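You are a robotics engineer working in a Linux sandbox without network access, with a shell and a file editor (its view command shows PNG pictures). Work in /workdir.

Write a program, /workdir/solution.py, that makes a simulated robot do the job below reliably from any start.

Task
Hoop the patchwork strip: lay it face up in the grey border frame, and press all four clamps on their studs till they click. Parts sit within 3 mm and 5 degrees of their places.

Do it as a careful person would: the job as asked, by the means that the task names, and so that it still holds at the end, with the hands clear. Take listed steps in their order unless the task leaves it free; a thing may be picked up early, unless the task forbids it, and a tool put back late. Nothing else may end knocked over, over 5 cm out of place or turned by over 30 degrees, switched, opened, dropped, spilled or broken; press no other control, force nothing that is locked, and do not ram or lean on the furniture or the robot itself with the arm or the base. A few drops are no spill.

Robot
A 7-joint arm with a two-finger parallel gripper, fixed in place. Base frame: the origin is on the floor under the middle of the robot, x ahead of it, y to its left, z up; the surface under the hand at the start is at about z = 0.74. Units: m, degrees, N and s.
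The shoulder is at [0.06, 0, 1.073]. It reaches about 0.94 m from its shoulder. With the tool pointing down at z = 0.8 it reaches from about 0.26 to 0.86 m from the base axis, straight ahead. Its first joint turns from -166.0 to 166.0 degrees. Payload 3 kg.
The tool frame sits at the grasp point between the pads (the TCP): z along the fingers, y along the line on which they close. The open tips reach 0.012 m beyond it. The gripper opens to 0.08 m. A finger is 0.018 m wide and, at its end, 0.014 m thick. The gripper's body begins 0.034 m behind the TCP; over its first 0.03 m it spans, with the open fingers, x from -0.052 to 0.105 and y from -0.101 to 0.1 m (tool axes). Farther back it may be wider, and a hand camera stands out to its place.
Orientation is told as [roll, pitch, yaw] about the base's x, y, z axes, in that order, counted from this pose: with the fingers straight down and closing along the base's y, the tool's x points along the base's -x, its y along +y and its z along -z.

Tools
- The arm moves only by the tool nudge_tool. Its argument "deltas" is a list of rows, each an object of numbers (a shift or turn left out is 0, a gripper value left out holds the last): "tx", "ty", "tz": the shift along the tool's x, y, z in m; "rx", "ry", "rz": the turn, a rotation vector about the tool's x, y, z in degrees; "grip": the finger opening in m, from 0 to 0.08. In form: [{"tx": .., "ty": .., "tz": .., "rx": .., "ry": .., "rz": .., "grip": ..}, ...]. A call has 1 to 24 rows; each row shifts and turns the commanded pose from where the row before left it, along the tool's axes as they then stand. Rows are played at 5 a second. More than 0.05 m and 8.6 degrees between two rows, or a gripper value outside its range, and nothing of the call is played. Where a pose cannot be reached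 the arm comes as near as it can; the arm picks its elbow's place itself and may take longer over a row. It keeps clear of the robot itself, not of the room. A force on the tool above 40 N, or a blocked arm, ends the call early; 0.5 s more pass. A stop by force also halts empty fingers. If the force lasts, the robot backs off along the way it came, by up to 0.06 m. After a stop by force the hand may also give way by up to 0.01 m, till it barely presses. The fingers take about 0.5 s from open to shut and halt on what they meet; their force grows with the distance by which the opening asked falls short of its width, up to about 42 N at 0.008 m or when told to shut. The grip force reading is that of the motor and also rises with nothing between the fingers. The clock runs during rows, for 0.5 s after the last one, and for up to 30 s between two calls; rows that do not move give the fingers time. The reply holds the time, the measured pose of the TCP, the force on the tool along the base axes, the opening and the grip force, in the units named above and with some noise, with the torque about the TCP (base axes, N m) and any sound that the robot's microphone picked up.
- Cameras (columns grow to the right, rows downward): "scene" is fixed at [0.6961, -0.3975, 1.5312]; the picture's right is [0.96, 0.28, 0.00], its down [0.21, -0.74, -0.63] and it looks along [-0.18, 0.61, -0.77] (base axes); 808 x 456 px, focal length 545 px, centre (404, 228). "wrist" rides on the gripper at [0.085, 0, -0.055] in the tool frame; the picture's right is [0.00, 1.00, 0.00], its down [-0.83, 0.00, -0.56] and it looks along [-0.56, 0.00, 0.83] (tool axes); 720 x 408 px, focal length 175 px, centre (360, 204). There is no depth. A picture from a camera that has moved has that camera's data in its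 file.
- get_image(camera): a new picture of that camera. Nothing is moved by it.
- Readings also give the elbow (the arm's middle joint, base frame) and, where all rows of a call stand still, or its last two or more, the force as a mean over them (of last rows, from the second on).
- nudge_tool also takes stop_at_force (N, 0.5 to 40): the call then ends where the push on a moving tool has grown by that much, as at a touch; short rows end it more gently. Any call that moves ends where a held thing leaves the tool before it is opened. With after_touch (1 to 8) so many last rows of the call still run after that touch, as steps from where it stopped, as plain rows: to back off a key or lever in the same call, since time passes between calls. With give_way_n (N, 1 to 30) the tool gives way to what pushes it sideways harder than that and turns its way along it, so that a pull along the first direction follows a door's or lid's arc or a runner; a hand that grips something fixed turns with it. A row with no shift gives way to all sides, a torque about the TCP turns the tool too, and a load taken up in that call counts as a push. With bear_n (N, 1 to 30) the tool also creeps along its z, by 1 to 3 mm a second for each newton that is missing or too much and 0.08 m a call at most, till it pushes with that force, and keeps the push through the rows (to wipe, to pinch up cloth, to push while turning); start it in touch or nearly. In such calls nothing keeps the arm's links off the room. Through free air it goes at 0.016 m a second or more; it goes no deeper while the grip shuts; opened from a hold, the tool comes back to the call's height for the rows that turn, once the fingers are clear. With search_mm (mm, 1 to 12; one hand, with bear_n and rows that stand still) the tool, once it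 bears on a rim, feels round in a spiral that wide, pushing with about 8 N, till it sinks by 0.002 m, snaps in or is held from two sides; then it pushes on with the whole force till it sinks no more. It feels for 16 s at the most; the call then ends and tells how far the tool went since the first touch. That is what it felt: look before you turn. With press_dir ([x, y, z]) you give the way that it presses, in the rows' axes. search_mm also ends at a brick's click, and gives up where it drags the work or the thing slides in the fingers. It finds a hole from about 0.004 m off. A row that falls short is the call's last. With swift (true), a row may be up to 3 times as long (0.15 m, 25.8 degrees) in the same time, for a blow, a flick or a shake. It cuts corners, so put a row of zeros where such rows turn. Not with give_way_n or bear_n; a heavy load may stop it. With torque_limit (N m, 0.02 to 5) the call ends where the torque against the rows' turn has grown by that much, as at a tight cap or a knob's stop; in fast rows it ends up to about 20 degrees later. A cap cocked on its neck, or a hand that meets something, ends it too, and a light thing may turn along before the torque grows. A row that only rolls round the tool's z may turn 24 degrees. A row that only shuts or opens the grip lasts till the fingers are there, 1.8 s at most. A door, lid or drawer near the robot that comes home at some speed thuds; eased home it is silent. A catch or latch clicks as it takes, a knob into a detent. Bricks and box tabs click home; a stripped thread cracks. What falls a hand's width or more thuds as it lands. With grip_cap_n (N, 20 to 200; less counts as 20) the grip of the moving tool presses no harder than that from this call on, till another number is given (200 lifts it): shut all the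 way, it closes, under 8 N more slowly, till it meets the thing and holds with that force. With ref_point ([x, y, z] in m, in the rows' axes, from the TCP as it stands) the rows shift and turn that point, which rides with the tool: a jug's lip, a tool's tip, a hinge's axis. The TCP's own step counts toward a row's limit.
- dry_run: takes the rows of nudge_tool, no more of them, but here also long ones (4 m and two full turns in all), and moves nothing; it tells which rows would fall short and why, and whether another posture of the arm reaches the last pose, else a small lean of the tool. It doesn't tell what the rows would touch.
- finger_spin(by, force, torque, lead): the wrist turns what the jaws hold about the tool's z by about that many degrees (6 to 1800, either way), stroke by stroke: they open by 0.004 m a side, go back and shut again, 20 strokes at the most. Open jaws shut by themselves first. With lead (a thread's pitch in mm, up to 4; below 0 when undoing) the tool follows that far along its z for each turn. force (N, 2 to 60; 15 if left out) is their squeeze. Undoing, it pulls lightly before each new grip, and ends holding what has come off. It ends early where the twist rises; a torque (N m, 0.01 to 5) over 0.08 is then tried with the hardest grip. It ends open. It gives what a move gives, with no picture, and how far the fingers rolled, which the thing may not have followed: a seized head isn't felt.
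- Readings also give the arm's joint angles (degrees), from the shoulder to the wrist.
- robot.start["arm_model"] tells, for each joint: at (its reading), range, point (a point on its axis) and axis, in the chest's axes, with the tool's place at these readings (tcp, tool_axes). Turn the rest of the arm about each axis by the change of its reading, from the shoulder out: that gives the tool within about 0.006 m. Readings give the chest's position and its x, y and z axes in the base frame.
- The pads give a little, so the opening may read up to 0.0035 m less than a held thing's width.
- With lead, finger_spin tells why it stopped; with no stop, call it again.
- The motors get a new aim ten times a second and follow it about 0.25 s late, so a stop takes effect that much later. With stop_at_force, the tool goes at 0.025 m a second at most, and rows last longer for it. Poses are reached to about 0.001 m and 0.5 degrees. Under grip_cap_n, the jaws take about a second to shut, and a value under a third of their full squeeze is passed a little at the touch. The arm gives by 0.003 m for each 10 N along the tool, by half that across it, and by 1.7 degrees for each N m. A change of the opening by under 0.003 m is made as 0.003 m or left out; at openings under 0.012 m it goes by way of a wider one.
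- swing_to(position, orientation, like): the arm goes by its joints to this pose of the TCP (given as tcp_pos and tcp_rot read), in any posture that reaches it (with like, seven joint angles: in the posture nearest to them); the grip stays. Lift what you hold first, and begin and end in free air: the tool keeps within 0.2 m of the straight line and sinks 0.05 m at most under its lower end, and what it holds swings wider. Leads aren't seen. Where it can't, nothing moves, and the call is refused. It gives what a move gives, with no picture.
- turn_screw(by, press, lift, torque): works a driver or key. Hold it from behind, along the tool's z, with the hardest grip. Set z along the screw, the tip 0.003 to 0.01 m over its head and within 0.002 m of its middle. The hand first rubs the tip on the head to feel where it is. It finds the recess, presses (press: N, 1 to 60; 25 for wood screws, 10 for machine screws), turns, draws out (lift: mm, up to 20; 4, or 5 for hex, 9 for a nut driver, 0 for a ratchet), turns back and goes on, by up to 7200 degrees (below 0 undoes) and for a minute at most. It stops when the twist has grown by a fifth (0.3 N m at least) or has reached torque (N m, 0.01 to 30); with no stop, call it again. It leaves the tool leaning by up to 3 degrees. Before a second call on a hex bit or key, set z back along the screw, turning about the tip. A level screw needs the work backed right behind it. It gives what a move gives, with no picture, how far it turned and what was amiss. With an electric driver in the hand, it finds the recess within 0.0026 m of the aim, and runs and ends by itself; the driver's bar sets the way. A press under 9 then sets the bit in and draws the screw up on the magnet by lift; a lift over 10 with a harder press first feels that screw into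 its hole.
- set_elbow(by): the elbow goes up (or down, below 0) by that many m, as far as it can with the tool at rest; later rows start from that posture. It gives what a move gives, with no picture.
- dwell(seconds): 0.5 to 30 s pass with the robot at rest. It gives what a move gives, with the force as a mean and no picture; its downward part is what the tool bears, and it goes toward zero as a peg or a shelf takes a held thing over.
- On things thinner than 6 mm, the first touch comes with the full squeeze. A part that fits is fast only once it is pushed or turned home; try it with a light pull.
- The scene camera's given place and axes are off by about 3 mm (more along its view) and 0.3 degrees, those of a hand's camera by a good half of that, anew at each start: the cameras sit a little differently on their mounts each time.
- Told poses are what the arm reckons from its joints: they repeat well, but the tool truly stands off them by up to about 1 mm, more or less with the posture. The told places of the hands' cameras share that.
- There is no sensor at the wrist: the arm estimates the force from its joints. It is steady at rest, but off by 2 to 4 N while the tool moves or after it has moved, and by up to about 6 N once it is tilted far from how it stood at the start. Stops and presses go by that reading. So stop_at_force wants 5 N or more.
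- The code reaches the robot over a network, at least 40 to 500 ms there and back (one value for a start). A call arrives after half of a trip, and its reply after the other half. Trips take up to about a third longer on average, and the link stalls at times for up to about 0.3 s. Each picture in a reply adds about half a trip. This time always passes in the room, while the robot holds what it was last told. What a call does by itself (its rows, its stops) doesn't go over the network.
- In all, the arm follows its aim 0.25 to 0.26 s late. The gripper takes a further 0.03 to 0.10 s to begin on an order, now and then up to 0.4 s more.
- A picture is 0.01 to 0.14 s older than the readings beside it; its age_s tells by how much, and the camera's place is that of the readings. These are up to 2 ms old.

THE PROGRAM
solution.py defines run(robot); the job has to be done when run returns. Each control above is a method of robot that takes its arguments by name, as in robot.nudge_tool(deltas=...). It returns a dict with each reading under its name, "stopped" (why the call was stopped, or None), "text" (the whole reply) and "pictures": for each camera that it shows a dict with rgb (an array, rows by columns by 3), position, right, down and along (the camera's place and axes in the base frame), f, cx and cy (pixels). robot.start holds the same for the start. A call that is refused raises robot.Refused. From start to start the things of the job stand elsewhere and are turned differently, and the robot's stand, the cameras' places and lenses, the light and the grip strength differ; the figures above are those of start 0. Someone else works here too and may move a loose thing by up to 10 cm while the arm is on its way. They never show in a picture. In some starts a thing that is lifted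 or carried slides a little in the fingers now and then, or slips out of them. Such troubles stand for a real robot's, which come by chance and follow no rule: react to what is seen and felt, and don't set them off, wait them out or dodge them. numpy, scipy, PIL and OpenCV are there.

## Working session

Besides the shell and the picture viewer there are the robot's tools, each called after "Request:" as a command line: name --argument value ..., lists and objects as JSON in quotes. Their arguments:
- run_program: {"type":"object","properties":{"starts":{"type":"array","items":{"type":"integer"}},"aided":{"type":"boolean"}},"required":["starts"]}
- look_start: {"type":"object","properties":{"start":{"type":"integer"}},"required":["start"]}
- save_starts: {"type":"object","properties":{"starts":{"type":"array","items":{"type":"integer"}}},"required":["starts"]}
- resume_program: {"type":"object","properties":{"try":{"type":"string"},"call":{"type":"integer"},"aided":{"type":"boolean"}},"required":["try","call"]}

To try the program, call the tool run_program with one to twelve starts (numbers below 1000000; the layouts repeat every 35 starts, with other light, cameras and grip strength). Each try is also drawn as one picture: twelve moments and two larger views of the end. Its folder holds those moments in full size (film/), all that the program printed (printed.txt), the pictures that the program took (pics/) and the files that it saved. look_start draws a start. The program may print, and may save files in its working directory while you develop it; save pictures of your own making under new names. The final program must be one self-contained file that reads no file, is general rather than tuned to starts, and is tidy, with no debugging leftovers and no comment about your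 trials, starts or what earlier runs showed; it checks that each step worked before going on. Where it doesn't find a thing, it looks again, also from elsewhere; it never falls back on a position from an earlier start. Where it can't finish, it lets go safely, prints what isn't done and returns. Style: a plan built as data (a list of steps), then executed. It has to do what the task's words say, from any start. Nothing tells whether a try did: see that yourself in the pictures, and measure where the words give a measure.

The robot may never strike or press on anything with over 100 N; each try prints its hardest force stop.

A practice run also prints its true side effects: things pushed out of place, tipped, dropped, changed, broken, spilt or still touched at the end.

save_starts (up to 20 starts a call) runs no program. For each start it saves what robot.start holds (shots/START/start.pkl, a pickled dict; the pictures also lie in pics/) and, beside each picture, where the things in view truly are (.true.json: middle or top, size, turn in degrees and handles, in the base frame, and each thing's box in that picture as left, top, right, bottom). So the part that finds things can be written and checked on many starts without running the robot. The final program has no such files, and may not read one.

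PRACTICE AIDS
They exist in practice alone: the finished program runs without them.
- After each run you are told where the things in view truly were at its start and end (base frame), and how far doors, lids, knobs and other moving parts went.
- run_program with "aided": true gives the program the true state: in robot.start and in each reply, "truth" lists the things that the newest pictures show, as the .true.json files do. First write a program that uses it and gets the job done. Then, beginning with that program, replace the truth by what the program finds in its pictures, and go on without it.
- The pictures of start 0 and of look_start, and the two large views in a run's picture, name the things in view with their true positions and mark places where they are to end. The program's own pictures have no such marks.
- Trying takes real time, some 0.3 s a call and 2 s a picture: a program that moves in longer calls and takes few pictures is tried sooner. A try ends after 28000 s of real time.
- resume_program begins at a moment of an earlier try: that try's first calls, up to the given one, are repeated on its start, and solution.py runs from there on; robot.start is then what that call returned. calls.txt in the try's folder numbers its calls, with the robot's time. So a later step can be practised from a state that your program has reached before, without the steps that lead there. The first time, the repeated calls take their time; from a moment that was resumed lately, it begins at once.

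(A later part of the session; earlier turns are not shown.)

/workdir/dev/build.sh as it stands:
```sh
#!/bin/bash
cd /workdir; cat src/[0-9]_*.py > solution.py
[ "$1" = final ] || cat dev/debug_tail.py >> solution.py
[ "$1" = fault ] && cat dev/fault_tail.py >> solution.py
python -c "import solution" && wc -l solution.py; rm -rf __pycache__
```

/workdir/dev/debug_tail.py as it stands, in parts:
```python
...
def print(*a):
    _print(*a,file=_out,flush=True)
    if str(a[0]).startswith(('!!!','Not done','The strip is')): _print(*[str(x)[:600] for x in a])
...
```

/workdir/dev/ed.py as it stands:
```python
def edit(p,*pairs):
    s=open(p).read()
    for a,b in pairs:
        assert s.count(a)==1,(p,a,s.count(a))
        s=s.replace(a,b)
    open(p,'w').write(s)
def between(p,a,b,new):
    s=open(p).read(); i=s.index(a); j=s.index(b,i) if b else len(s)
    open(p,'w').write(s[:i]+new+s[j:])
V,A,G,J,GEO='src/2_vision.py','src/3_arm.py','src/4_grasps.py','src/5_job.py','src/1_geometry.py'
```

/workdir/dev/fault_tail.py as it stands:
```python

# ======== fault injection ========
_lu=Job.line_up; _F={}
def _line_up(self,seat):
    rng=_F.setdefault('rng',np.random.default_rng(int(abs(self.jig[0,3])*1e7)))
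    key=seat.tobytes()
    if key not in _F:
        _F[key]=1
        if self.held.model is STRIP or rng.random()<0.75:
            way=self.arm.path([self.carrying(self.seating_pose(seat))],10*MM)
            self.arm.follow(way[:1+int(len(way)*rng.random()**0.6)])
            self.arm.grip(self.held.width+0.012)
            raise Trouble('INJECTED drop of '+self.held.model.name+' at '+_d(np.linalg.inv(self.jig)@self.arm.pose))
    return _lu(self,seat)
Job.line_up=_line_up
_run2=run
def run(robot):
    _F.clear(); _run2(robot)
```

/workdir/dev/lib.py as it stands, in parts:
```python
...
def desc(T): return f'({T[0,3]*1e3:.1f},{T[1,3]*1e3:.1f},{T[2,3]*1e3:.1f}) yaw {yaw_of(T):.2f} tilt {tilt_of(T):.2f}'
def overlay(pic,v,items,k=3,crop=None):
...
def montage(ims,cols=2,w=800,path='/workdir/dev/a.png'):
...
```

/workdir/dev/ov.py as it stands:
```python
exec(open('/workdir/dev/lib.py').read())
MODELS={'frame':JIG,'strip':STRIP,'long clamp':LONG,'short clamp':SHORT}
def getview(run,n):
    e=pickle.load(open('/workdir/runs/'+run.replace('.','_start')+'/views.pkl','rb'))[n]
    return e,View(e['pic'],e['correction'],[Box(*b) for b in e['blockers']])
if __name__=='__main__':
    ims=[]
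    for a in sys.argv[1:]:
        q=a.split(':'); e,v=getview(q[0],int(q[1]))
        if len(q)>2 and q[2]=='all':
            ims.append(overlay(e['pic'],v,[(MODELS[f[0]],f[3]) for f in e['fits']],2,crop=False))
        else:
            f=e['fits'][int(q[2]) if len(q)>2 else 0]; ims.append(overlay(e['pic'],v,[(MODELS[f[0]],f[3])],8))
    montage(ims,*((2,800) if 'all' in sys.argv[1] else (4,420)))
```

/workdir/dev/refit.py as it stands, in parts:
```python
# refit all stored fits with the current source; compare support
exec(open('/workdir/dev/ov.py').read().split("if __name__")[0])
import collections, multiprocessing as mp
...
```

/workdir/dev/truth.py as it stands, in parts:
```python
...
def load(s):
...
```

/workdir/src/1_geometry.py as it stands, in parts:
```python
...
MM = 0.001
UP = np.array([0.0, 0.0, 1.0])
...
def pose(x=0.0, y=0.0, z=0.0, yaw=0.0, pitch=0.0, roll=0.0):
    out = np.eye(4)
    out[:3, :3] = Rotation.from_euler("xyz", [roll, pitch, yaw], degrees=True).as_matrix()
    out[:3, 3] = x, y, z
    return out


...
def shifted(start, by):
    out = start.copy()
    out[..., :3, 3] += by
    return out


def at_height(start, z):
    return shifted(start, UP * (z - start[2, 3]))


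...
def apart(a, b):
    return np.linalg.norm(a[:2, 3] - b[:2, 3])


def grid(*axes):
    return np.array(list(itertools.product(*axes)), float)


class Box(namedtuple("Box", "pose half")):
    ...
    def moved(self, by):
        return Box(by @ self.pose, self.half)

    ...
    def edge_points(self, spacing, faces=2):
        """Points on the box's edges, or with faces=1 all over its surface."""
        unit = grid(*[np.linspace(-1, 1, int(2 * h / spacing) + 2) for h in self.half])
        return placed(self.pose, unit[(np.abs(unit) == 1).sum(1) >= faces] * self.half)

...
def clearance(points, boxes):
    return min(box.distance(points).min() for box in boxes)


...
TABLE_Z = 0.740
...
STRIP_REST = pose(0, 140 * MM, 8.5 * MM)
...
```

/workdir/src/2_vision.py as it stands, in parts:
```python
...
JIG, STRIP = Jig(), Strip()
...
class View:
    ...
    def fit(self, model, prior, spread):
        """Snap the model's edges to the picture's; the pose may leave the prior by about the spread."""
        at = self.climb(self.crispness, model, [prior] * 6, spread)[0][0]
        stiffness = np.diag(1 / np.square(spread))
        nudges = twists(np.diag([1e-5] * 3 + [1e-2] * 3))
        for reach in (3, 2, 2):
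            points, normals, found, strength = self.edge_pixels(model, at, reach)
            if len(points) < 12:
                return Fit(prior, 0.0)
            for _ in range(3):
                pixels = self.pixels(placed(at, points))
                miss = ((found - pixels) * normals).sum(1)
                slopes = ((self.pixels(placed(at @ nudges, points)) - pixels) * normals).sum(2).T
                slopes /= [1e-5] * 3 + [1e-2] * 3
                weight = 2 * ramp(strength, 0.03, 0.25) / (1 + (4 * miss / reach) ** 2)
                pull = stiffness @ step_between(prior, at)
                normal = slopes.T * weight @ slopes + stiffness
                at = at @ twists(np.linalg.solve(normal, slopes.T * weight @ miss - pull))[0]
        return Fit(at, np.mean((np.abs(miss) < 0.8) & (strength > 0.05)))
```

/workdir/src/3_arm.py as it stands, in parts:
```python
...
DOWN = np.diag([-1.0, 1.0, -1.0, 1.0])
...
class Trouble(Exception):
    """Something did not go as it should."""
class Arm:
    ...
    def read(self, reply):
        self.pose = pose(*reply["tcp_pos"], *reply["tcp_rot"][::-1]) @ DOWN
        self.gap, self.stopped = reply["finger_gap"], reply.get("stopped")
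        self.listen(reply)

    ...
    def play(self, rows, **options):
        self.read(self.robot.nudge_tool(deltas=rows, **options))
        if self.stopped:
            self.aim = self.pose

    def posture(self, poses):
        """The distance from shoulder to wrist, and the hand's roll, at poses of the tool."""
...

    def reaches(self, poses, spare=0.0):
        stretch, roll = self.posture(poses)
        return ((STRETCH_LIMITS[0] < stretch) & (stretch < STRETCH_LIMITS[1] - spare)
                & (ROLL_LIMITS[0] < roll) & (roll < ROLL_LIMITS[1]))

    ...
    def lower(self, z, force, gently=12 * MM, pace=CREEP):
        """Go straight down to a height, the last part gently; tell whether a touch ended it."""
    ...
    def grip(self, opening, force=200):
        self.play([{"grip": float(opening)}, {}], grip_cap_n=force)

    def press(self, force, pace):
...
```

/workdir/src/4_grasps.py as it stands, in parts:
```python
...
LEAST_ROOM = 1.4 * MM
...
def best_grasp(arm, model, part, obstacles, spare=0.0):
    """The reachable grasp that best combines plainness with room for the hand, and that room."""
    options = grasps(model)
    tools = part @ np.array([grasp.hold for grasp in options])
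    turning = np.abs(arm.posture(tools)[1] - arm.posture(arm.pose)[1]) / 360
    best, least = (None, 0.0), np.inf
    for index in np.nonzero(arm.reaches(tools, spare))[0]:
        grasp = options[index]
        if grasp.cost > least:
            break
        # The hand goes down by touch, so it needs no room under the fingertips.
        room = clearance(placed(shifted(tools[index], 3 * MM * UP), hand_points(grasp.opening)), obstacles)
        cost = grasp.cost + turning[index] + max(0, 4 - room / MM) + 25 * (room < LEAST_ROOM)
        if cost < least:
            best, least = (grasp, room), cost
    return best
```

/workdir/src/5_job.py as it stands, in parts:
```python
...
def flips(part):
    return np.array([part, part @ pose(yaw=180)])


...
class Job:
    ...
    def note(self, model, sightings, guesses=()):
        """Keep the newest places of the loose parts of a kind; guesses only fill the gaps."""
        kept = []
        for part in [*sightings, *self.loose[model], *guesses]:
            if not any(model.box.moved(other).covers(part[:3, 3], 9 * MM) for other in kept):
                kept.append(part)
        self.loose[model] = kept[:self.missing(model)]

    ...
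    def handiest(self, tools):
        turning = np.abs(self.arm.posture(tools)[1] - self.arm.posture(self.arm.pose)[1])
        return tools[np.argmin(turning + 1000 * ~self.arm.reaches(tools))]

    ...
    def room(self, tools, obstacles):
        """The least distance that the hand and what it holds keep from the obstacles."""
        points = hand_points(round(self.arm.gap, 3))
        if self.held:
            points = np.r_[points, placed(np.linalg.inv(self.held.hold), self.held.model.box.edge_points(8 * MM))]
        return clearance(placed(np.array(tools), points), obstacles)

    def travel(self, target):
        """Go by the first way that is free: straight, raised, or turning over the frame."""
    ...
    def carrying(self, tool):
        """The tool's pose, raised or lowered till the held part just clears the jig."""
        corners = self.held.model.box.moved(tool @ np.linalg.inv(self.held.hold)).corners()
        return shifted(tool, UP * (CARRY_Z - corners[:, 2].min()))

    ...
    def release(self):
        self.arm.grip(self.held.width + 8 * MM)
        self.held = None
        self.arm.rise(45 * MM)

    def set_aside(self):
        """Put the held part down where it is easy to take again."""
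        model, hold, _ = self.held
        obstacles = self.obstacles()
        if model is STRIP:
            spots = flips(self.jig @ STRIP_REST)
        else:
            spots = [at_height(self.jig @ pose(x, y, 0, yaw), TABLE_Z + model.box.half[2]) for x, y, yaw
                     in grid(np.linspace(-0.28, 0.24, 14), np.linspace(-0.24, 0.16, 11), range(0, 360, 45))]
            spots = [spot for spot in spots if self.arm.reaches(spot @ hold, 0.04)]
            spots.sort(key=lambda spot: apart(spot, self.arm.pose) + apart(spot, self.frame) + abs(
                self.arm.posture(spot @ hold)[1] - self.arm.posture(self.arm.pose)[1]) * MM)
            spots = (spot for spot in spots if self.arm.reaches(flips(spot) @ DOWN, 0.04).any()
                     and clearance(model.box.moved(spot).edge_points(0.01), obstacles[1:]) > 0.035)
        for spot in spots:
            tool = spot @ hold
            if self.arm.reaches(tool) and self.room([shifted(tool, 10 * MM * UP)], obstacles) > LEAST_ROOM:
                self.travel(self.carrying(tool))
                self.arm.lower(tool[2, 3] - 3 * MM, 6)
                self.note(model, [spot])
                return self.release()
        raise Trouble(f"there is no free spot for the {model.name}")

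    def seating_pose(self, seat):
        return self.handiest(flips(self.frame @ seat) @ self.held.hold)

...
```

```bash
cd /workdir && sed -n '/lay the strip/,/far long/p' runs/014_start50/log.txt | grep -v "search [ls][oh]" | cut -c1-190 | sed -n '8,90p'; grep -B3 -A3 "passed its limit" runs/014_start58/log.txt | cut -c1-260
```

```text
   grasp c0.0 room6.0 off0 z-1.5 lean0 sl0 w55/67 stretch 0.697
14.9 approach/travel/move/follow n3  [0.8025, 0.2377, 0.8308] [0.1, -0.2, 90.1] e[0.4, -0.5, -0.1]/0.3 F[0.1, 0.9, -1.1] g0.067/0.0 
19.9 bring/pick/lower/follow n22 [8] [0.8016, 0.2382, 0.7757] [0.1, -0.2, 90.1] e[-0.5, 0.0, -0.2]/0.3 F[0.1, -0.3, 1.6] g0.067/0.1 
21.5 lay/bring/pick/grip n2 [20] [0.8016, 0.2381, 0.7758] [0.1, -0.2, 90.2] e[-0.5, -0.1, -0.1]/0.2 F[0.8, -0.2, 1.5] g0.0542/14.9 
22.9 pick/rise/move/follow n4  [0.8017, 0.2381, 0.7887] [0.1, -0.2, 90.2] e[-0.4, -0.1, 0.1]/0.2 F[-0.1, 0.0, -0.8] g0.0542/15.1 
   pic5 lay/bring/pick/measure_held strip (801.7,238.3,779.5) y90.2 t0.1 sup 1.00 moved [0.1, 0.0, -0.3, 0.0, -0.0, -0.0]
24.8 line_up/travel/move/follow n6  [0.6802, 0.2385, 0.7883] [0.0, -0.2, 90.3] e[18.0, -0.2, -0.4]/0.2 F[0.1, -0.3, 2.2] g0.0504/0.1 stopped in row 4: the held thing left the tool; the comma
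!!!!! 24.8 the arm was stopped: stopped in row 4: the held thing left the tool; the commanded pose is now the measured one
lay the strip in the frame: the arm was stopped: stopped in row 4: the held thing left the tool; the commanded pose is now the measured one
26.0 recover/release/grip n2 [200] [0.6805, 0.2384, 0.7886] [0.1, -0.2, 90.3] e[0.3, -0.1, 0.3]/0.1 F[-0.9, 0.3, 1.7] g0.0626/0.1 
28.0 release/rise/move/follow n7  [0.6799, 0.2385, 0.8329] [0.0, -0.2, 90.3] e[-0.3, 0.0, -0.4]/0.0 F[0.7, -0.2, 1.7] g0.0626/0.1 
   grasp c0.0 room-0.0 off0 z-1.5 lean0 sl0 w55/67 stretch 0.585
29.6 approach/travel/move/follow n3  [0.68, 0.2379, 0.8223] [0.0, -0.2, 90.3] e[-0.2, -0.8, 0.3]/0.2 F[0.2, 0.6, 1.8] g0.0626/0.1 
30.9 lay/approach/grip n2 [200] [0.68, 0.2379, 0.8222] [0.0, -0.2, 90.3] e[-0.2, -0.7, 0.2]/0.2 F[0.2, 0.5, 1.9] g0.0674/0.0 
   pic6 search strip 0.56(724.9,235.3,766.5) y-89.3 t0.0
   pic6 search strip 0.73(732.0,236.9,758.0) y89.2 t0.0
   pic6 approach/measure/examine/judged strip (734.5,238.8,758.8) y90.0 t0.7 sup 0.60 moved [1.9, -2.5, 0.8, -0.5, 0.5, 0.9]
   pic6 search strip 0.82(737.4,243.5,747.0) y89.4 t0.0
   pic6 search strip 0.76(732.7,237.9,757.0) y-90.2 t0.0
   pic6 search strip 0.55(724.4,235.2,767.0) y90.2 t0.0
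   pic6 approach/measure/examine/judged strip (733.4,238.7,756.2) y90.2 t11.4 sup 1.00 moved [-0.5, 0.7, 0.6, -0.9, -0.1, 0.1]
   pic6 approach/measure/examine/judged strip (733.4,238.7,756.2) y90.2 t11.4 sup 1.00 moved [-0.8, 0.8, 1.0, 1.1, 0.3, 0.1]
   pic6 approach/measure/examine/judged strip (733.3,238.6,756.2) y-89.8 t11.5 sup 1.00 moved [0.1, -0.4, 0.2, 0.4, 0.1, 0.3]
   pic6 approach/measure/examine/judged strip (733.4,238.7,756.1) y90.2 t11.4 sup 1.00 moved [-0.8, 0.9, 1.3, 1.9, 0.5, -0.0]
   pic6 approach/measure/examine/judged strip (733.2,238.5,756.4) y-89.9 t11.6 sup 1.00 moved [-1.4, 1.3, -2.1, 1.5, 1.6, 1.2]
   grasp c0.0 room-2.3 off0 z-1.5 lean0 sl0 w55/67 stretch 0.674
35.0 approach/travel/move/follow n4  [0.7348, 0.2382, 0.8198] [11.6, 0.0, 90.4] e[-0.3, -0.5, -0.2]/0.3 F[-0.3, 1.4, 0.6] g0.0674/0.1 
   pic7 search strip 0.71(734.2,230.6,766.5) y90.1 t0.0
   pic7 search strip 0.94(733.5,238.1,756.2) y90.2 t11.4
   pic7 approach/measure/examine/judged strip (733.5,237.9,756.3) y90.1 t11.4 sup 1.00 moved [-0.2, 0.0, 0.2, -0.0, -0.0, -0.1]
   grasp c0.0 room-2.1 off0 z-1.5 lean0 sl0 w55/67 stretch 0.674
37.7 approach/travel/move/follow n3  [0.7357, 0.2376, 0.8198] [11.6, 0.0, 89.9] e[0.4, -0.3, -0.3]/0.2 F[0.0, 2.2, 1.5] g0.0674/0.0 
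41.1 approach/drag/touch/grip n2 [20] [0.7357, 0.2376, 0.8199] [11.6, 0.0, 89.9] e[0.4, -0.3, -0.2]/0.2 F[0.1, 2.1, 1.6] g0.0/31.1 
42.6 touch/travel/move/follow n4  [0.7333, 0.2374, 0.7901] [0.0, -0.3, 90.0] e[-0.2, -0.5, 0.3]/0.3 F[0.7, -0.3, 1.3] g0.0/31.2 
45.4 drag/touch/lower/follow n14 [5] [0.7341, 0.2379, 0.7719] [0.0, -0.3, 90.0] e[0.6, 0.0, 7.1]/0.3 F[-0.6, 0.4, 1.5] g0.0/30.7 TOUCH11
49.8 lay/approach/drag/follow n18 [20] [0.7486, 0.2958, 0.7685] [0.0, -0.3, 90.0] e[-0.5, -0.0, -0.4]/0.3 F[0.1, -1.0, 1.6] g0.0/31.1 
51.6 drag/rise/move/follow n6  [0.7489, 0.2961, 0.8035] [0.0, -0.3, 90.0] e[-0.2, 0.3, -0.4]/0.3 F[0.5, 1.3, 0.7] g0.0/30.7 
   grasp c0.0 room-2.1 off0 z-1.5 lean0 sl0 w55/67 stretch 0.708
53.2 approach/travel/move/follow n4  [0.7509, 0.2965, 0.8196] [11.5, 0.0, 90.0] e[0.1, 0.7, -0.5]/0.1 F[0.1, 0.6, 0.7] g0.0/30.6 
54.7 lay/approach/grip n2 [200] [0.7509, 0.2965, 0.8197] [11.5, 0.0, 90.0] e[0.1, 0.7, -0.4]/0.1 F[0.3, 0.7, 0.6] g0.0668/0.0 
   pic8 search strip 0.49(749.8,274.9,766.5) y89.9 t0.0
   pic8 search strip 0.88(749.4,284.7,756.3) y-89.5 t0.0
   pic8 approach/measure/examine/judged strip (749.1,286.3,753.0) y-89.7 t0.7 sup 0.98 moved [-1.6, -0.3, -3.3, 0.1, -0.7, -0.3]
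   grasp c0.8 room-3.9 off-6 z-1.5 lean0 sl0 w55/67 stretch 0.669
57.4 approach/travel/move/follow n4  [0.749, 0.2929, 0.8162] [0.0, 0.7, 90.3] e[-0.1, 0.5, -0.7]/0.1 F[0.7, 1.4, 1.3] g0.0668/0.1 
61.0 approach/drag/touch/grip n2 [20] [0.7492, 0.2928, 0.8163] [0.0, 0.7, 90.3] e[0.1, 0.4, -0.6]/0.1 F[0.7, 1.3, 1.2] g0.0/0.1 
62.2 touch/travel/move/follow n3  [0.7488, 0.2865, 0.7859] [0.1, -0.1, 90.3] e[-0.3, 0.2, -0.6]/0.1 F[0.2, 0.8, 2.1] g0.0/0.0 
65.3 drag/touch/lower/follow n14 [5] [0.7491, 0.2868, 0.7636] [0.1, -0.1, 90.3] e[-0.0, 0.5, 2.1]/0.1 F[0.1, 0.7, 1.9] g0.0/0.1 TOUCH12
68.4 lay/approach/drag/follow n12 [20] [0.7498, 0.316, 0.7636] [0.0, 0.0, 90.2] e[0.7, -0.3, 3.0]/0.1 F[-1.0, -3.6, 6.7] g0.0/0.1 
70.2 drag/rise/move/follow n6  [0.7491, 0.3173, 0.7957] [0.1, 0.0, 90.3] e[-0.0, 1.0, 0.1]/0.1 F[-0.4, 0.5, 1.2] g0.0/0.0 
   grasp c5.2 room3.3 off-42 z-1.5 lean0 sl0 w55/67 stretch 0.697
71.8 approach/travel/move/follow n4  [0.7485, 0.3585, 0.8164] [-0.1, 0.6, 90.3] e[-0.4, 0.1, -0.1]/0.1 F[0.4, -0.5, 0.6] g0.0/0.0 
73.2 lay/approach/grip n2 [200] [0.7486, 0.3584, 0.8165] [-0.1, 0.6, 90.3] e[-0.3, -0.0, 0.0]/0.1 F[0.3, -0.6, 0.5] g0.067/0.1 
   pic9 search strip 0.52(748.8,303.3,766.5) y89.9 t0.0
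   pic9 search strip 0.95(749.9,311.9,753.0) y-90.3 t0.7
   pic9 approach/measure/examine/judged strip (749.9,312.2,751.4) y-89.7 t0.3 sup 1.00 moved [-0.3, 0.0, -1.7, -0.0, 0.4, 0.6]
   grasp c5.2 room2.0 off-42 z-1.5 lean0 sl0 w55/67 stretch 0.696
75.6 approach/travel/move/follow n3  [0.7497, 0.3545, 0.8152] [-0.1, 0.6, 90.3] e[0.1, 0.3, 0.1]/0.3 F[0.4, 0.1, 2.3] g0.067/0.1 
80.6 bring/pick/lower/follow n22 [8] [0.7497, 0.3539, 0.761] [-0.2, 0.2, 90.3] e[0.1, -0.3, 0.9]/0.2 F[-0.1, 0.2, 3.2] g0.067/0.1 
82.2 lay/bring/pick/grip n2 [20] [0.7492, 0.354, 0.7608] [0.1, 0.1, 90.3] e[-0.4, -0.2, 0.7]/0.3 F[-0.3, 0.7, 3.7] g0.0544/11.8 
83.9 pick/rise/move/follow n5  [0.7497, 0.3537, 0.7897] [0.1, 0.2, 90.3] e[0.1, -0.5, 0.1]/0.2 F[0.9, -0.5, -0.7] g0.0544/12.2 
   pic10 lay/bring/pick/measure_held strip (749.7,311.5,780.0) y-89.4 t0.2 sup 1.00 moved [0.3, -0.2, -0.3, -0.0, 0.5, 0.3]
89.7 set_aside/travel/move/follow n22  [0.7999, 0.2042, 0.789] [-0.1, 0.4, -81.8] e[0.0, -0.4, -0.1]/0.2 F[-0.7, -0.7, 1.2] g0.0544/11.6 
90.9 set_aside/travel/move/follow n3  [0.8024, 0.1971, 0.7891] [-0.1, 0.3, -89.9] e[0.2, -0.7, -0.0]/0.1 F[-0.2, 0.8, 0.9] g0.0544/11.9 
93.9 bring/set_aside/lower/follow n12 [6] [0.8029, 0.1977, 0.776] [-0.1, 0.3, -89.9] e[0.7, -0.1, 2.9]/0.1 F[-0.4, -0.7, 5.4] g0.0544/12.0 
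95.4 bring/set_aside/release/grip n2 [200] [0.8029, 0.1976, 0.776] [-0.1, 0.3, -89.9] e[0.7, -0.2, 2.9]/0.1 F[-1.0, 0.3, 1.0] g0.0632/0.0 
97.4 release/rise/move/follow n7  [0.802, 0.1973, 0.8184] [-0.1, 0.3, -89.9] e[-0.2, -0.5, 0.3]/0.1 F[-0.3, 1.1, 0.3] g0.0632/0.1 
   grasp c0.0 room6.0 off0 z-1.5 lean0 sl0 w55/67 stretch 0.698
102.7 approach/travel/move/follow n22  [0.8024, 0.2378, 0.8301] [-0.1, 0.2, 82.7] e[0.2, -0.3, 0.1]/0.2 F[0.2, 0.5, 1.7] g0.0632/0.0 
103.9 approach/travel/move/follow n3  [0.8026, 0.2391, 0.8298] [0.0, 0.2, 90.3] e[0.4, -0.8, -0.7]/0.2 F[-0.4, -0.3, 1.6] g0.0632/0.0 
105.0 lay/bring/approach/grip n2 [200] [0.8026, 0.2392, 0.8298] [0.0, 0.2, 90.3] e[0.4, -0.6, -0.7]/0.2 F[-0.5, -0.2, 1.6] g0.0672/0.1 
   pic11 search strip 0.95(802.8,241.2,766.5) y-89.7 t0.0
   pic11 search strip 0.95(802.7,241.1,766.5) y-89.7 t0.0
   pic11 approach/measure/examine/judged strip (802.7,240.7,766.8) y-89.6 t0.1 sup 1.00 moved [0.3, 0.0, 0.3, -0.0, 0.1, 0.1]
   grasp c0.0 room6.0 off0 z-1.5 lean0 sl0 w55/67 stretch 0.699
107.2 approach/travel/move/follow n3  [0.803, 0.2403, 0.8299] [0.0, 0.2, 90.3] e[0.3, -0.4, -0.9]/0.3 F[-0.3, -0.9, 1.2] g0.0672/0.1 
112.0 bring/pick/lower/follow n21 [8] [0.8027, 0.2399, 0.7745] [0.0, 0.2, 90.3] e[0.0, -0.8, -1.3]/0.3 F[0.6, -0.7, 1.6] g0.0672/0.2 
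113.7 lay/bring/pick/grip n2 [20] [0.8027, 0.24, 0.7746] [0.0, 0.2, 90.3] e[0.0, -0.7, -1.2]/0.3 F[0.4, -0.7, 1.6] g0.0544/12.0 
115.1 pick/rise/move/follow n4  [0.8028, 0.2401, 0.7869] [0.0, 0.2, 90.3] e[0.1, -0.6, -0.8]/0.3 F[-0.7, 1.2, 0.4] g0.0544/11.7 
   pic12 lay/bring/pick/measure_held strip (802.5,240.5,778.8) y-89.7 t0.2 sup 1.00 moved [0.3, -0.3, -0.3, -0.2, -0.0, 0.0]
117.3 line_up/travel/move/follow n6  [0.663, 0.2376, 0.7873] [0.0, 0.2, 90.5] e[0.5, -0.9, -0.3]/0.3 F[-0.3, 0.8, 0.6] g0.0544/11.9 
   pic13 lay/bring/line_up/measure_held strip (662.8,237.9,779.4) y-89.5 t0.2 sup 1.00 moved [0.1, -0.2, 0.2, -0.2, 0.0, -0.0]
   pic13 lay/bring/line_up/measure_frame frame (661.5,239.0,758.2) y-89.2 t0.1 sup 0.75 moved [-0.1, -0.7, 0.2, -0.0, -0.1, 0.4]
39.4 lay/smooth/touch/grip n2 [20] [0.6113, -0.1131, 0.8219] [0.0, -0.1, -90.5] e[-0.4, -0.4, 0.3]/0.1 F[-0.7, 1.5, 0.2] g0.0/28.6 
40.8 touch/travel/move/follow n3  [0.6109, -0.1122, 0.7914] [0.0, -0.1, -90.5] e[-0.3, -0.1, -0.1]/0.1 F[0.1, 1.3, 0.4] g0.0/28.5 
43.8 smooth/touch/lower/follow n14 [5] [0.611, -0.1121, 0.7726] [-0.1, -0.1, -90.5] e[-0.2, -0.0, 6.1]/0.1 F[0.8, 1.2, 2.7] g0.0/29.1 TOUCH11
47.5 lay/smooth/follow n16  [0.6127, -0.112, 0.7712] [0.0, -0.1, -90.4] e[0.2, 0.6, 1.1]/0.4 F[0.6, 1.8, 1.9] g0.0/0.0 stopped in row 15: the force on the tool passed its limit at 44 N (the readings are from after the stop); the commanded pose is now the measu
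49.3 smooth/rise/move/follow n5  [0.6128, -0.1122, 0.7956] [0.1, 0.0, -90.3] e[0.1, -0.2, -0.6]/0.2 F[0.3, 1.7, 0.7] g0.0/0.0 
50.7 inspect/travel/move/follow n3  [0.6126, -0.1129, 0.8204] [0.1, 0.0, -89.8] e[0.1, -0.3, -1.0]/0.2 F[0.4, 0.2, 0.8] g0.0/0.0 
   pic8 lay/inspect strip (612.1,-113.3,756.5) y-90.0 t0.1 sup 1.00 moved [0.7, -0.5, 0.1, 0.1, -0.1, -0.0]
```

```bash
cd /workdir && grep -H "passed its limit" runs/*/log.txt runs/*/printed.txt | sed 's/(the readings.*//; s/runs\///' | cut -c1-250; ls runs/014_start58; grep -n "" runs/014_start58/calls.txt | sed -n '22,30p' | cut -c1-300
```

```text
011_start1/log.txt:107.0 lay/smooth/follow n15  [0.6158, 0.2891, 0.7703] [0.0, 0.0, 89.6] e3.1/0.5 F[1.1, 0.0, -1.4] g0.0/0.0 stopped in row 14: the force on the tool passed its limit at 40 N 
011_start19/log.txt:68.8 smooth/touch_with_fingertips/lower/follow n14 [5] [0.6151, 0.3384, 0.7707] [-0.1, 0.2, 89.5] e4.5/0.4 F[-0.3, -1.2, -0.9] g0.0/0.0 stopped in row 11: the force on the tool passed its limit at 40 N 
011_start7/log.txt:74.7 clamp/set_on_studs/feel_for_fit n6 [12, 4] [0.6484, 0.1746, 0.7779] [0.3, 0.1, 89.6] e1.8/0.9 F[-1.4, 2.0, 3.0] g0.0211/49.8 the tool went since the first touch: [0.0001, 0.001, 0.004] | stopped in row 6: the force on the tool
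012_start1/log.txt:137.6 press/press/lower/follow n22 [39] [0.5797, 0.2893, 0.79] [-0.2, 0.5, 87.1] e[1.9, 1.0, 28.5]/0.6 F[-2.4, -1.8, 5.2] g0.0002/0.2 stopped in row 16: the force on the tool passed its limit at 43 N 
013_start48/log.txt:181.3 press/press/lower/follow n22 [39] [0.6634, 0.376, 0.7844] [0.2, 0.0, 179.6] e[1.0, 1.2, 27.5]/0.2 F[-0.5, -1.4, 2.1] g0.0022/0.0 heard: snap | stopped in row 17: the force on the tool passed its limit at 40 N 
013_start49/log.txt:157.6 clamp/bring/pick/grip n2 [200] [0.7357, -0.0755, 0.7548] [0.0, -0.1, -25.8] e[-0.1, -1.0, -0.2]/0.1 F[0.6, 0.3, 0.2] g0.0293/5.9 stopped in row 1: the force on the tool passed its limit at 40 N 
014_start58/log.txt:47.5 lay/smooth/follow n16  [0.6127, -0.112, 0.7712] [0.0, -0.1, -90.4] e[0.2, 0.6, 1.1]/0.4 F[0.6, 1.8, 1.9] g0.0/0.0 stopped in row 15: the force on the tool passed its limit at 44 N 
calls.txt
film
film.png
log.txt
pics
printed.txt
solution.py
views.pkl
22:22 40.8 s nudge_tool
23:23 43.8 s nudge_tool
24:24 47.5 s nudge_tool
25:25 49.3 s nudge_tool
26:26 50.7 s nudge_tool
27:27 51.0 s get_image
28:28 54.0 s nudge_tool
29:29 55.4 s nudge_tool
30:30 55.6 s get_image
```

```bash
cd /workdir && python - <<'E'
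exec(open('dev/ed.py').read())
edit(A,('''        self.play([{"grip": float(opening)}, {}], grip_cap_n=force)
''','''        for _ in range(3):
            self.play([{"grip": float(opening)}, {}], grip_cap_n=force)
            if not self.stopped:
                return
        raise Trouble(f"the fingers were stopped: {self.stopped}")
'''))
between(J,'    def set_aside(self):','    def seating_pose(','''    def free_spots(self):
        """Places where the held part would be easy to take again, the handiest first."""
        model, hold, _ = self.held
        if model is STRIP:
            spots = flips(self.jig @ STRIP_REST)
        else:
            spots = [at_height(self.jig @ pose(x, y, 0, yaw), TABLE_Z + model.box.half[2]) for x, y, yaw
                     in grid(np.linspace(-0.28, 0.24, 14), np.linspace(-0.24, 0.16, 11), range(0, 360, 45))]
        obstacles = self.obstacles()
        for spot in sorted(spots, key=lambda spot: apart(spot, self.arm.pose) + apart(spot, self.frame)
                           + self.arm.turning(spot @ hold) * MM):
            tool = spot @ hold
            roomy = model is STRIP or (
                self.arm.reaches(tool, 0.04) and self.arm.reaches(flips(spot) @ DOWN, 0.04).any()
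                and clearance(model.box.moved(spot).edge_points(0.01), obstacles[1:]) > 0.035)
            if roomy and self.arm.reaches(tool) and self.room([shifted(tool, 10 * MM * UP)], obstacles) > LEAST_ROOM:
                yield spot

    def set_aside(self):
        model, hold, _ = self.held
        spot = next(self.free_spots(), None)
        if spot is None:
            raise Trouble(f"there is no free spot for the {model.name}")
        self.travel(self.carrying(spot @ hold))
        self.arm.lower((spot @ hold)[2, 3] - 3 * MM, 6)
        self.note(model, [spot])
        self.release()

''')
edit(J,('''        turning = np.abs(self.arm.posture(tools)[1] - self.arm.posture(self.arm.pose)[1])
        return tools[np.argmin(turning + 1000 * ~self.arm.reaches(tools))]''','''        return tools[np.argmin(self.arm.turning(tools) + 1000 * ~self.arm.reaches(tools))]'''))
edit(G,('''    turning = np.abs(arm.posture(tools)[1] - arm.posture(arm.pose)[1]) / 360
''','''    turning = arm.turning(tools) / 360
'''))
edit(A,('''    def reaches(self''','''    def turning(self, poses):
        """How far the hand has to roll to get to the poses."""
        return np.abs(self.posture(poses)[1] - self.posture(self.pose)[1])

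    def reaches(self'''))
E
dev/build.sh fault
```

```text
1262 solution.py
```

Request:
run_program --starts '[59,60,61,62,63,64]'

```text
start 59: the program ran to its end; ended at 446 s after 214 calls; force stops 10, the hardest at 40 N; side effects: none; picture: runs/015_start59/film.png
truly, at the start (base frame, m): patchwork strip middle [0.803, 0.287, 0.766], turned -90.0 degrees; long frame clamp middle [0.518, 0.399, 0.747], turned 168.0 degrees; long frame clamp middle [0.497, 0.125, 0.747], turned -171.0 degrees; short frame clamp middle [0.57, 0.303, 0.747], turned 160.0 degrees; short frame clamp middle [0.801, 0.098, 0.747], turned -101.0 degrees; border frame middle [0.663, 0.287, 0.758], turned -90.0 degrees
truly, at the end (base frame, m): patchwork strip middle [0.664, 0.293, 0.761], turned -90.0 degrees; long frame clamp middle [0.518, 0.399, 0.747], turned 168.0 degrees; short frame clamp middle [0.57, 0.303, 0.747], turned 160.0 degrees; short frame clamp middle [0.801, 0.098, 0.747], turned -101.0 degrees; border frame middle [0.663, 0.293, 0.762], turned -90.0 degrees; number ring middle [0.682, -0.043, 0.76], turned -90.0 degrees; thumb nut middle [0.63, -0.043, 0.762], turned -90.0 degrees; tension spring middle [0.734, -0.043, 0.766], turned -90.0 degrees; parts board middle [0.708, -0.043, 0.752], turned 0.0 degrees; spring cup middle [0.786, -0.043, 0.76], turned -90.0 degrees
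!!!!! 34.2 INJECTED drop of strip at (13.6,1.3,30.8) y-0.2 t0.5
!!!!! 125.3 the fingers can't get at the strip
!!!!! 203.6 the fingers can't get at the strip
!!!!! 278.8 the fingers can't get at the strip
!!!!! 355.4 the fingers can't get at the strip
!!!!! 443.8 the strip won't go down into the frame
Not done: lay the strip in the frame; press on the far long clamp; press on the near long clamp; press on the left short clamp; press on the right short clamp; see that all clamps hold

start 60: the program ran to its end; ended at 65 s after 36 calls; force stops 0; side effects: none; picture: runs/015_start60/film.png
truly, at the start (base frame, m): patchwork strip middle [0.803, 0.287, 0.766], turned -90.0 degrees; long frame clamp middle [0.572, 0.463, 0.747], turned -166.0 degrees; long frame clamp middle [0.559, 0.118, 0.747], turned -41.0 degrees; short frame clamp middle [0.553, 0.37, 0.747], turned 5.0 degrees; short frame clamp middle [0.903, 0.146, 0.747], turned 97.0 degrees; border frame middle [0.663, 0.287, 0.758], turned -90.0 degrees; thumb nut middle [0.63, -0.043, 0.762], turned -90.0 degrees; number ring middle [0.682, -0.043, 0.76], turned -90.0 degrees; parts board middle [0.708, -0.043, 0.752], turned 0.0 degrees; tension spring middle [0.734, -0.043, 0.766], turned -90.0 degrees
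truly, at the end (base frame, m): patchwork strip middle [0.719, 0.287, 0.76], turned -90.0 degrees; long frame clamp middle [0.572, 0.463, 0.747], turned -166.0 degrees; long frame clamp middle [0.559, 0.118, 0.747], turned -41.0 degrees; short frame clamp middle [0.553, 0.37, 0.747], turned 5.0 degrees; short frame clamp middle [0.903, 0.146, 0.747], turned 97.0 degrees; border frame middle [0.663, 0.287, 0.758], turned -90.0 degrees
!!!!! 26.6 INJECTED drop of strip at (14.5,55.3,30.7) y-0.0 t0.1
!!!!! 37.0 the strip is out of reach
!!!!! 43.9 the strip is out of reach
!!!!! 50.7 the strip is out of reach
!!!!! 57.6 the strip is out of reach
!!!!! 64.4 the strip is out of reach
Not done: lay the strip in the frame; press on the far long clamp; press on the near long clamp; press on the left short clamp; press on the right short clamp; see that all clamps hold

start 61: the program ran to its end; ended at 400 s after 218 calls; force stops 4, the hardest at 40 N; side effects: none; picture: runs/015_start61/film.png
truly, at the start (base frame, m): patchwork strip middle [0.753, 0.087, 0.766], turned -90.0 degrees; long frame clamp middle [0.493, 0.202, 0.747], turned 78.0 degrees; long frame clamp middle [0.506, 0.022, 0.747], turned 78.0 degrees; short frame clamp middle [0.791, 0.298, 0.747], turned -74.0 degrees; short frame clamp middle [0.472, -0.173, 0.747], turned 171.0 degrees; thumb nut middle [0.58, -0.243, 0.762], turned -90.0 degrees; border frame middle [0.613, 0.087, 0.758], turned -90.0 degrees; number ring middle [0.632, -0.243, 0.76], turned -90.0 degrees; parts board middle [0.658, -0.243, 0.752], turned 0.0 degrees; tension spring middle [0.684, -0.243, 0.766], turned -90.0 degrees
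truly, at the end (base frame, m): patchwork strip middle [0.614, 0.096, 0.761], turned -90.0 degrees; long frame clamp middle [0.493, 0.202, 0.747], turned 78.0 degrees; long frame clamp middle [0.474, -0.03, 0.747], turned 78.0 degrees; short frame clamp middle [0.791, 0.298, 0.747], turned -74.0 degrees; short frame clamp middle [0.472, -0.173, 0.747], turned 171.0 degrees; border frame middle [0.614, 0.095, 0.762], turned -90.0 degrees
!!!!! 26.2 INJECTED drop of strip at (-0.4,19.4,30.0) y-179.9 t0.2
!!!!! 111.3 the fingers can't get at the strip
!!!!! 175.6 the fingers can't get at the strip
!!!!! 243.4 the fingers can't get at the strip
!!!!! 341.1 the strip won't go down into the frame
!!!!! 398.4 the strip won't go down into the frame
Not done: lay the strip in the frame; press on the far long clamp; press on the near long clamp; press on the left short clamp; press on the right short clamp; see that all clamps hold

start 62: the program ran to its end; ended at 423 s after 186 calls; force stops 0; side effects: none; picture: runs/015_start62/film.png
truly, at the start (base frame, m): patchwork strip middle [0.753, 0.187, 0.766], turned -90.0 degrees; long frame clamp middle [0.615, 0.383, 0.747], turned -3.0 degrees; long frame clamp middle [0.475, 0.115, 0.747], turned -46.0 degrees; short frame clamp middle [0.543, 0.485, 0.747], turned -8.0 degrees; short frame clamp middle [0.618, 0.031, 0.747], turned 104.0 degrees; thumb nut middle [0.58, -0.143, 0.762], turned -90.0 degrees; number ring middle [0.632, -0.143, 0.76], turned -90.0 degrees; parts board middle [0.658, -0.143, 0.752], turned 0.0 degrees; tension spring middle [0.684, -0.143, 0.766], turned -90.0 degrees; tensioner block middle [0.648, -0.283, 0.788], turned -90.0 degrees; spring cup middle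 [0.736, -0.143, 0.76], turned -90.0 degrees; scrap tray middle [0.598, -0.433, 0.749], turned -90.0 degrees; rusty disc middle [0.758, -0.293, 0.742], turned -90.0 degrees; border frame middle [0.613, 0.187, 0.758], turned -90.0 degrees; spare disc holder middle [0.718, -0.423, 0.752], turned -90.0 degrees
truly, at the end (base frame, m): patchwork strip middle [0.614, 0.187, 0.756], turned -90.0 degrees; long frame clamp middle [0.6, 0.256, 0.769], turned -64.0 degrees; long frame clamp middle [0.647, 0.187, 0.765], turned -90.0 degrees; short frame clamp middle [0.543, 0.485, 0.747], turned -8.0 degrees; short frame clamp middle [0.61, 0.182, 0.765], turned 90.0 degrees; border frame middle [0.613, 0.187, 0.758], turned -90.0 degrees; thumb nut middle [0.58, -0.143, 0.762], turned -90.0 degrees; number ring middle [0.632, -0.143, 0.76], turned -90.0 degrees; tension spring middle [0.684, -0.143, 0.766], turned -90.0 degrees; parts board middle [0.658, -0.143, 0.752], turned 0.0 degrees; spring cup middle [0.736, -0.143, 0.76], turned -90.0 degrees
!!!!! 28.4 INJECTED drop of strip at (0.5,11.5,29.7) y-0.1 t0.4
!!!!! 111.2 INJECTED drop of long clamp at (2.1,34.2,37.1) y-0.1 t9.6
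!!!!! 159.3 INJECTED drop of long clamp at (-48.5,-25.0,35.7) y21.7 t0.1
!!!!! 179.9 the long clamp is not where it was
!!!!! 206.9 the long clamp is not where it was
!!!!! 232.5 the long clamp is not where it was
!!!!! 258.6 the long clamp is not where it was
!!!!! 293.4 the long clamp is not where it was
!!!!! 319.1 INJECTED drop of short clamp at (2.0,2.0,36.8) y5.3 t0.0
!!!!! 332.3 the fingers met something on the way to the short clamp
!!!!! 340.8 the fingers met something on the way to the short clamp
!!!!! 350.8 the fingers met something on the way to the short clamp
!!!!! 359.2 the fingers met something on the way to the short clamp
!!!!! 368.0 the fingers met something on the way to the short clamp
!!!!! 376.4 the fingers met something on the way to the short clamp
!!!!! 384.5 the fingers met something on the way to the short clamp
!!!!! 392.7 the fingers met something on the way to the short clamp
!!!!! 401.1 the fingers met something on the way to the short clamp
!!!!! 409.5 the fingers met something on the way to the short clamp
!!!!! 417.9 the fingers met something on the way to the short clamp
!!! clicks 1 pops 0 searches 0 smooth 1 aside 0 drag 1 tip-press 1
Not done: press on the near long clamp; press on the left short clamp; press on the right short clamp

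start 63: the program ran to its end; ended at 447 s after 213 calls; force stops 9, the hardest at 40 N; side effects: none; picture: runs/015_start63/film.png
truly, at the start (base frame, m): patchwork strip middle [0.753, 0.087, 0.766], turned -90.0 degrees; long frame clamp middle [0.567, 0.336, 0.747], turned -172.0 degrees; long frame clamp middle [0.58, -0.066, 0.747], turned -167.0 degrees; short frame clamp middle [0.468, 0.114, 0.747], turned 74.0 degrees; short frame clamp middle [0.834, 0.059, 0.747], turned 164.0 degrees
truly, at the end (base frame, m): patchwork strip middle [0.615, 0.089, 0.756], turned -90.0 degrees; long frame clamp middle [0.567, 0.336, 0.747], turned -172.0 degrees; long frame clamp middle [0.58, -0.066, 0.747], turned -167.0 degrees; short frame clamp middle [0.468, 0.114, 0.747], turned 74.0 degrees; short frame clamp middle [0.834, 0.059, 0.747], turned 164.0 degrees; border frame middle [0.614, 0.088, 0.758], turned -90.0 degrees; parts board middle [0.658, -0.243, 0.752], turned 0.0 degrees
!!!!! 30.3 INJECTED drop of strip at (1.2,18.9,31.3) y179.9 t0.2
!!!!! 123.4 the fingers can't get at the strip
!!!!! 210.2 the fingers can't get at the strip
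!!!!! 285.0 the fingers can't get at the strip
!!!!! 373.2 the fingers can't get at the strip
!!!!! 446.5 the fingers can't get at the strip
Not done: lay the strip in the frame; press on the far long clamp; press on the near long clamp; press on the left short clamp; press on the right short clamp; see that all clamps hold

start 64: the program ran to its end; ended at 149 s after 103 calls; force stops 0; side effects: none; picture: runs/015_start64/film.png
truly, at the start (base frame, m): patchwork strip middle [0.753, 0.187, 0.766], turned -90.0 degrees; long frame clamp middle [0.633, 0.409, 0.747], turned -66.0 degrees; long frame clamp middle [0.444, 0.283, 0.747], turned 82.0 degrees; short frame clamp middle [0.514, 0.288, 0.747], turned -45.0 degrees; short frame clamp middle [0.589, 0.028, 0.747], turned -38.0 degrees; border frame middle [0.613, 0.187, 0.758], turned -90.0 degrees
truly, at the end (base frame, m): patchwork strip middle [0.667, 0.187, 0.761], turned -90.0 degrees; long frame clamp middle [0.633, 0.409, 0.747], turned -66.0 degrees; long frame clamp middle [0.444, 0.283, 0.747], turned 82.0 degrees; short frame clamp middle [0.514, 0.288, 0.747], turned -45.0 degrees; short frame clamp middle [0.589, 0.028, 0.747], turned -38.0 degrees; border frame middle [0.613, 0.187, 0.758], turned -90.0 degrees; tension spring middle [0.684, -0.143, 0.766], turned -90.0 degrees; number ring middle [0.632, -0.143, 0.76], turned -90.0 degrees; parts board middle [0.658, -0.143, 0.752], turned 0.0 degrees; spring cup middle [0.736, -0.143, 0.76], turned -90.0 degrees; thumb nut middle [0.58, -0.143, 0.762], turned -90.0 degrees
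!!!!! 26.0 INJECTED drop of strip at (0.0,50.4,30.5) y-0.1 t0.1
!!!!! 35.7 the strip is out of reach
!!!!! 63.6 the strip is out of reach
!!!!! 91.5 the strip is out of reach
!!!!! 120.5 the strip is out of reach
!!!!! 149.4 the strip is out of reach
Not done: lay the strip in the frame; press on the far long clamp; press on the near long clamp; press on the left short clamp; press on the right short clamp; see that all clamps hold
```

```bash
cd /workdir && sed -n '/INJECTED/,$p' runs/015_start61/log.txt | grep -v "search\|/grip\|travel\|rise" | cut -c1-200 | sed 's/(the readings.*//; s/approach\/measure\/examine\///' | awk '!(/judged/ && $2==last){print} {last=(/judged/?$2:"")}' | head -50
```

```text
!!!!! 26.2 INJECTED drop of strip at (-0.4,19.4,30.0) y-179.9 t0.2
lay the strip in the frame: INJECTED drop of strip at (-0.4,19.4,30.0) y-179.9 t0.2
   grasp c0.0 room-0.0 off0 z-1.5 lean0 sl0 w55/67 stretch 0.501
   pic6 judged strip (631.8,85.2,759.3) y-89.9 t0.2 sup 0.66 moved [-1.4, 0.8, 1.3, 0.2, 0.0, 0.6]
   grasp c0.0 room-4.3 off0 z-1.5 lean0 sl0 w55/67 stretch 0.453
45.9 drag/touch/lower/follow n14 [5] [0.6304, 0.0313, 0.7797] [0.0, 0.2, 3.0] e[-0.6, 0.3, 7.2]/0.2 F[-1.5, -0.6, 1.1] g0.0/30.0 TOUCH9
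50.1 lay/approach/drag/follow n17 [20] [0.5711, 0.0314, 0.7766] [0.0, -0.1, 2.8] e[0.1, 0.4, -0.1]/0.3 F[2.2, -2.7, 1.1] g0.0/30.2 
   grasp c0.8 room5.2 off6 z-1.5 lean0 sl0 w55/67 stretch 0.398
   pic7 judged strip (616.5,87.8,764.1) y91.6 t1.2 sup 0.47 moved [1.1, 1.0, 0.1, -1.0, 0.7, -1.1]
   grasp c0.0 room-4.1 off0 z-1.5 lean0 sl0 w55/67 stretch 0.449
   pic8 judged strip (618.0,88.6,762.4) y-88.2 t12.4 sup 1.00 moved [0.2, -0.1, 0.0, -0.0, -0.0, -0.0]
   grasp c0.0 room-4.1 off0 z-1.5 lean0 sl0 w55/67 stretch 0.449
75.3 drag/touch/lower/follow n14 [5] [0.6174, 0.0886, 0.7775] [-0.3, 0.0, 9.0] e[-0.3, -0.0, 6.7]/0.3 F[-0.2, 0.1, 2.7] g0.0/30.6 TOUCH9
79.5 lay/approach/drag/follow n17 [20] [0.559, 0.074, 0.7743] [0.2, 0.0, 9.0] e[-0.7, 0.9, -0.2]/0.2 F[-0.4, -0.1, -0.3] g0.0/30.0 
   grasp c3.5 room5.4 off-28 z-1.5 lean0 sl0 w55/67 stretch 0.396
   pic9 judged strip (614.0,86.1,760.7) y89.6 t1.1 sup 0.88 moved [1.2, -1.2, -1.7, -0.6, 0.9, 0.1]
   grasp c0.0 room2.0 off0 z-1.5 lean0 sl0 w55/67 stretch 0.481
   pic10 judged strip (615.1,86.7,759.3) y90.2 t1.2 sup 1.00 moved [1.0, 0.0, -1.4, -0.4, -0.4, 0.1]
   grasp c0.0 room0.3 off0 z-1.5 lean0 sl0 w55/67 stretch 0.481
98.8 drag/touch/lower/follow n14 [5] [0.6147, 0.087, 0.7724] [-0.1, 0.1, 90.1] e[-0.4, 0.3, 4.6]/0.2 F[-0.2, -0.2, 1.7] g0.0/0.1 TOUCH11
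102.9 lay/approach/drag/follow n17 [20] [0.5552, 0.0872, 0.7701] [-0.2, 0.1, 90.1] e[0.1, 0.5, 0.7]/0.2 F[1.6, -0.6, 2.5] g0.0/1.5 
   grasp c0.0 room1.8 off0 z-1.5 lean0 sl0 w55/67 stretch 0.423
   pic11 judged strip (610.6,87.6,757.5) y90.0 t0.4 sup 1.00 moved [1.0, -1.0, -1.7, 0.2, 0.3, -0.3]
   grasp c0.0 room-0.7 off0 z-1.5 lean0 sl0 w55/67 stretch 0.481
   pic12 judged strip (610.9,87.9,756.9) y90.1 t0.3 sup 1.00 moved [0.3, 0.2, -0.6, -0.0, -0.1, 0.1]
!!!!! 111.3 the fingers can't get at the strip
lay the strip in the frame: the fingers can't get at the strip
   grasp c0.0 room-1.3 off0 z-1.5 lean0 sl0 w55/67 stretch 0.481
   pic13 judged strip (610.9,88.0,756.7) y90.1 t0.2 sup 1.00 moved [0.1, -0.0, -0.2, -0.0, -0.1, -0.0]
   grasp c0.0 room-1.5 off0 z-1.5 lean0 sl0 w55/67 stretch 0.481
123.8 drag/touch/lower/follow n14 [5] [0.611, 0.0879, 0.7701] [-0.2, 0.1, 90.0] e[0.1, -0.1, 4.9]/0.3 F[-1.1, -0.7, 0.1] g0.0/28.9 TOUCH10
125.9 lay/approach/drag/follow n18 [20] [0.6194, 0.0882, 0.7701] [0.0, 0.1, 90.1] e[-51.5, 0.2, 3.0]/0.1 F[-0.2, -0.7, -0.1] g0.0/0.0 stopped in row 7: the force on the tool passed its limit at 40 N (
   grasp c0.0 room-1.3 off0 z-1.5 lean0 sl0 w55/67 stretch 0.539
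   pic14 judged strip (613.9,87.9,756.6) y90.1 t0.1 sup 1.00 moved [-0.2, -0.1, -0.0, 0.1, 0.0, -0.2]
   grasp c0.0 room-1.4 off0 z-1.5 lean0 sl0 w55/67 stretch 0.484
   pic15 judged strip (614.1,87.9,756.8) y-89.9 t0.0 sup 1.00 moved [0.3, -0.0, 0.1, 0.0, 0.0, -0.0]
   grasp c0.0 room-1.2 off0 z-1.5 lean0 sl0 w55/67 stretch 0.484
143.4 drag/touch/lower/follow n14 [5] [0.6148, 0.0874, 0.7704] [0.0, 0.1, 90.1] e[0.7, -0.5, 5.1]/0.1 F[-0.8, -0.5, 0.2] g0.0/0.1 TOUCH10
146.5 lay/approach/drag/follow n18 [20] [0.6152, 0.0563, 0.7699] [0.2, 0.0, 90.0] e[1.1, 28.4, 2.5]/0.2 F[-1.0, -1.0, 0.0] g0.0/0.1 stopped in row 12: the force on the tool passed its limit at 40 N (t
   grasp c6.5 room1.6 off52 z-1.5 lean0 sl0 w55/67 stretch 0.478
   pic16 judged strip (614.0,84.7,756.8) y90.1 t0.1 sup 1.00 moved [-0.9, 0.2, 0.0, -0.0, 0.1, -0.3]
   grasp c0.0 room-1.2 off0 z-1.5 lean0 sl0 w55/67 stretch 0.483
   pic17 judged strip (613.9,85.1,756.7) y-89.9 t0.0 sup 1.00 moved [0.2, -0.1, -0.1, 0.0, -0.0, -0.0]
   grasp c0.0 room-1.3 off0 z-1.5 lean0 sl0 w55/67 stretch 0.483
165.6 drag/touch/lower/follow n14 [5] [0.6145, 0.0855, 0.7701] [-0.2, 0.0, 90.0] e[0.6, 0.4, 4.9]/0.2 F[-0.4, -1.4, -0.5] g0.0/30.0 TOUCH11
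167.7 lay/approach/drag/follow n18 [20] [0.6146, 0.096, 0.7702] [-0.1, 0.0, 90.1] e[0.7, -49.1, 3.1]/0.1 F[-1.5, -0.9, 4.1] g0.0/0.1 stopped in row 8: the force on the tool passed its limit at 40 N (t
   grasp c6.5 room1.5 off-52 z-1.5 lean0 sl0 w55/67 stretch 0.510
   pic18 judged strip (614.4,88.0,756.6) y-89.9 t0.1 sup 1.00 moved [-0.6, 0.4, -0.2, 0.0, -0.1, 0.3]
   grasp c0.0 room-1.5 off0 z-1.5 lean0 sl0 w55/67 stretch 0.484
   pic19 judged strip (614.1,88.1,756.6) y90.1 t0.0 sup 1.00 moved [-0.2, -0.1, 0.0, -0.0, -0.0, 0.0]
```

```bash
cd /workdir && python - <<'E'
exec(open('dev/ov.py').read().split("if __name__")[0])
ims=[]
for run,who in (('015.59',0),('015.60',0),('015.61',0),('015.64',0)):
    L=pickle.load(open('/workdir/runs/'+run.replace('.','_start')+'/views.pkl','rb'))
    ns=[n for n,e in enumerate(L) if 'glances' in e['who'] and e['t']>26]
    e,v=getview(run,ns[0]); f=max(e['fits'],key=lambda f:f[4]); print(run,ns[0],desc(f[3]),f[4])
    ims.append(overlay(e['pic'],v,[(MODELS[f[0]],f[3])],2,crop=False)[100:700,250:1200])
L=pickle.load(open('/workdir/runs/015_start62/views.pkl','rb'))
for t in (160,320):
    n=[n for n,e in enumerate(L) if 'glances' in e['who'] and e['t']>t][0]
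    e,v=getview('015.62',n); f=max(e['fits'],key=lambda f:f[4]); print(n,desc(f[3]),f[4])
    ims.append(overlay(e['pic'],v,[(MODELS[f[0]],f[3])],2,crop=False)[100:700,250:1200])
montage(ims,3,600)
E
```

```text
015.59 6 (662.8,288.3,756.8) yaw -89.74 tilt 0.19 1.0
015.60 6 (719.5,286.9,759.9) yaw 89.55 tilt 20.86 1.0
015.61 6 (631.3,87.0,764.0) yaw 90.08 tilt 15.69 1.0
015.64 6 (666.2,186.8,760.6) yaw -90.14 tilt 22.04 1.0
19 (609.0,245.9,720.6) yaw 112.42 tilt 3.82 0.65
37 (605.3,179.9,758.5) yaw 177.95 tilt 0.27 0.8623853211009175
```

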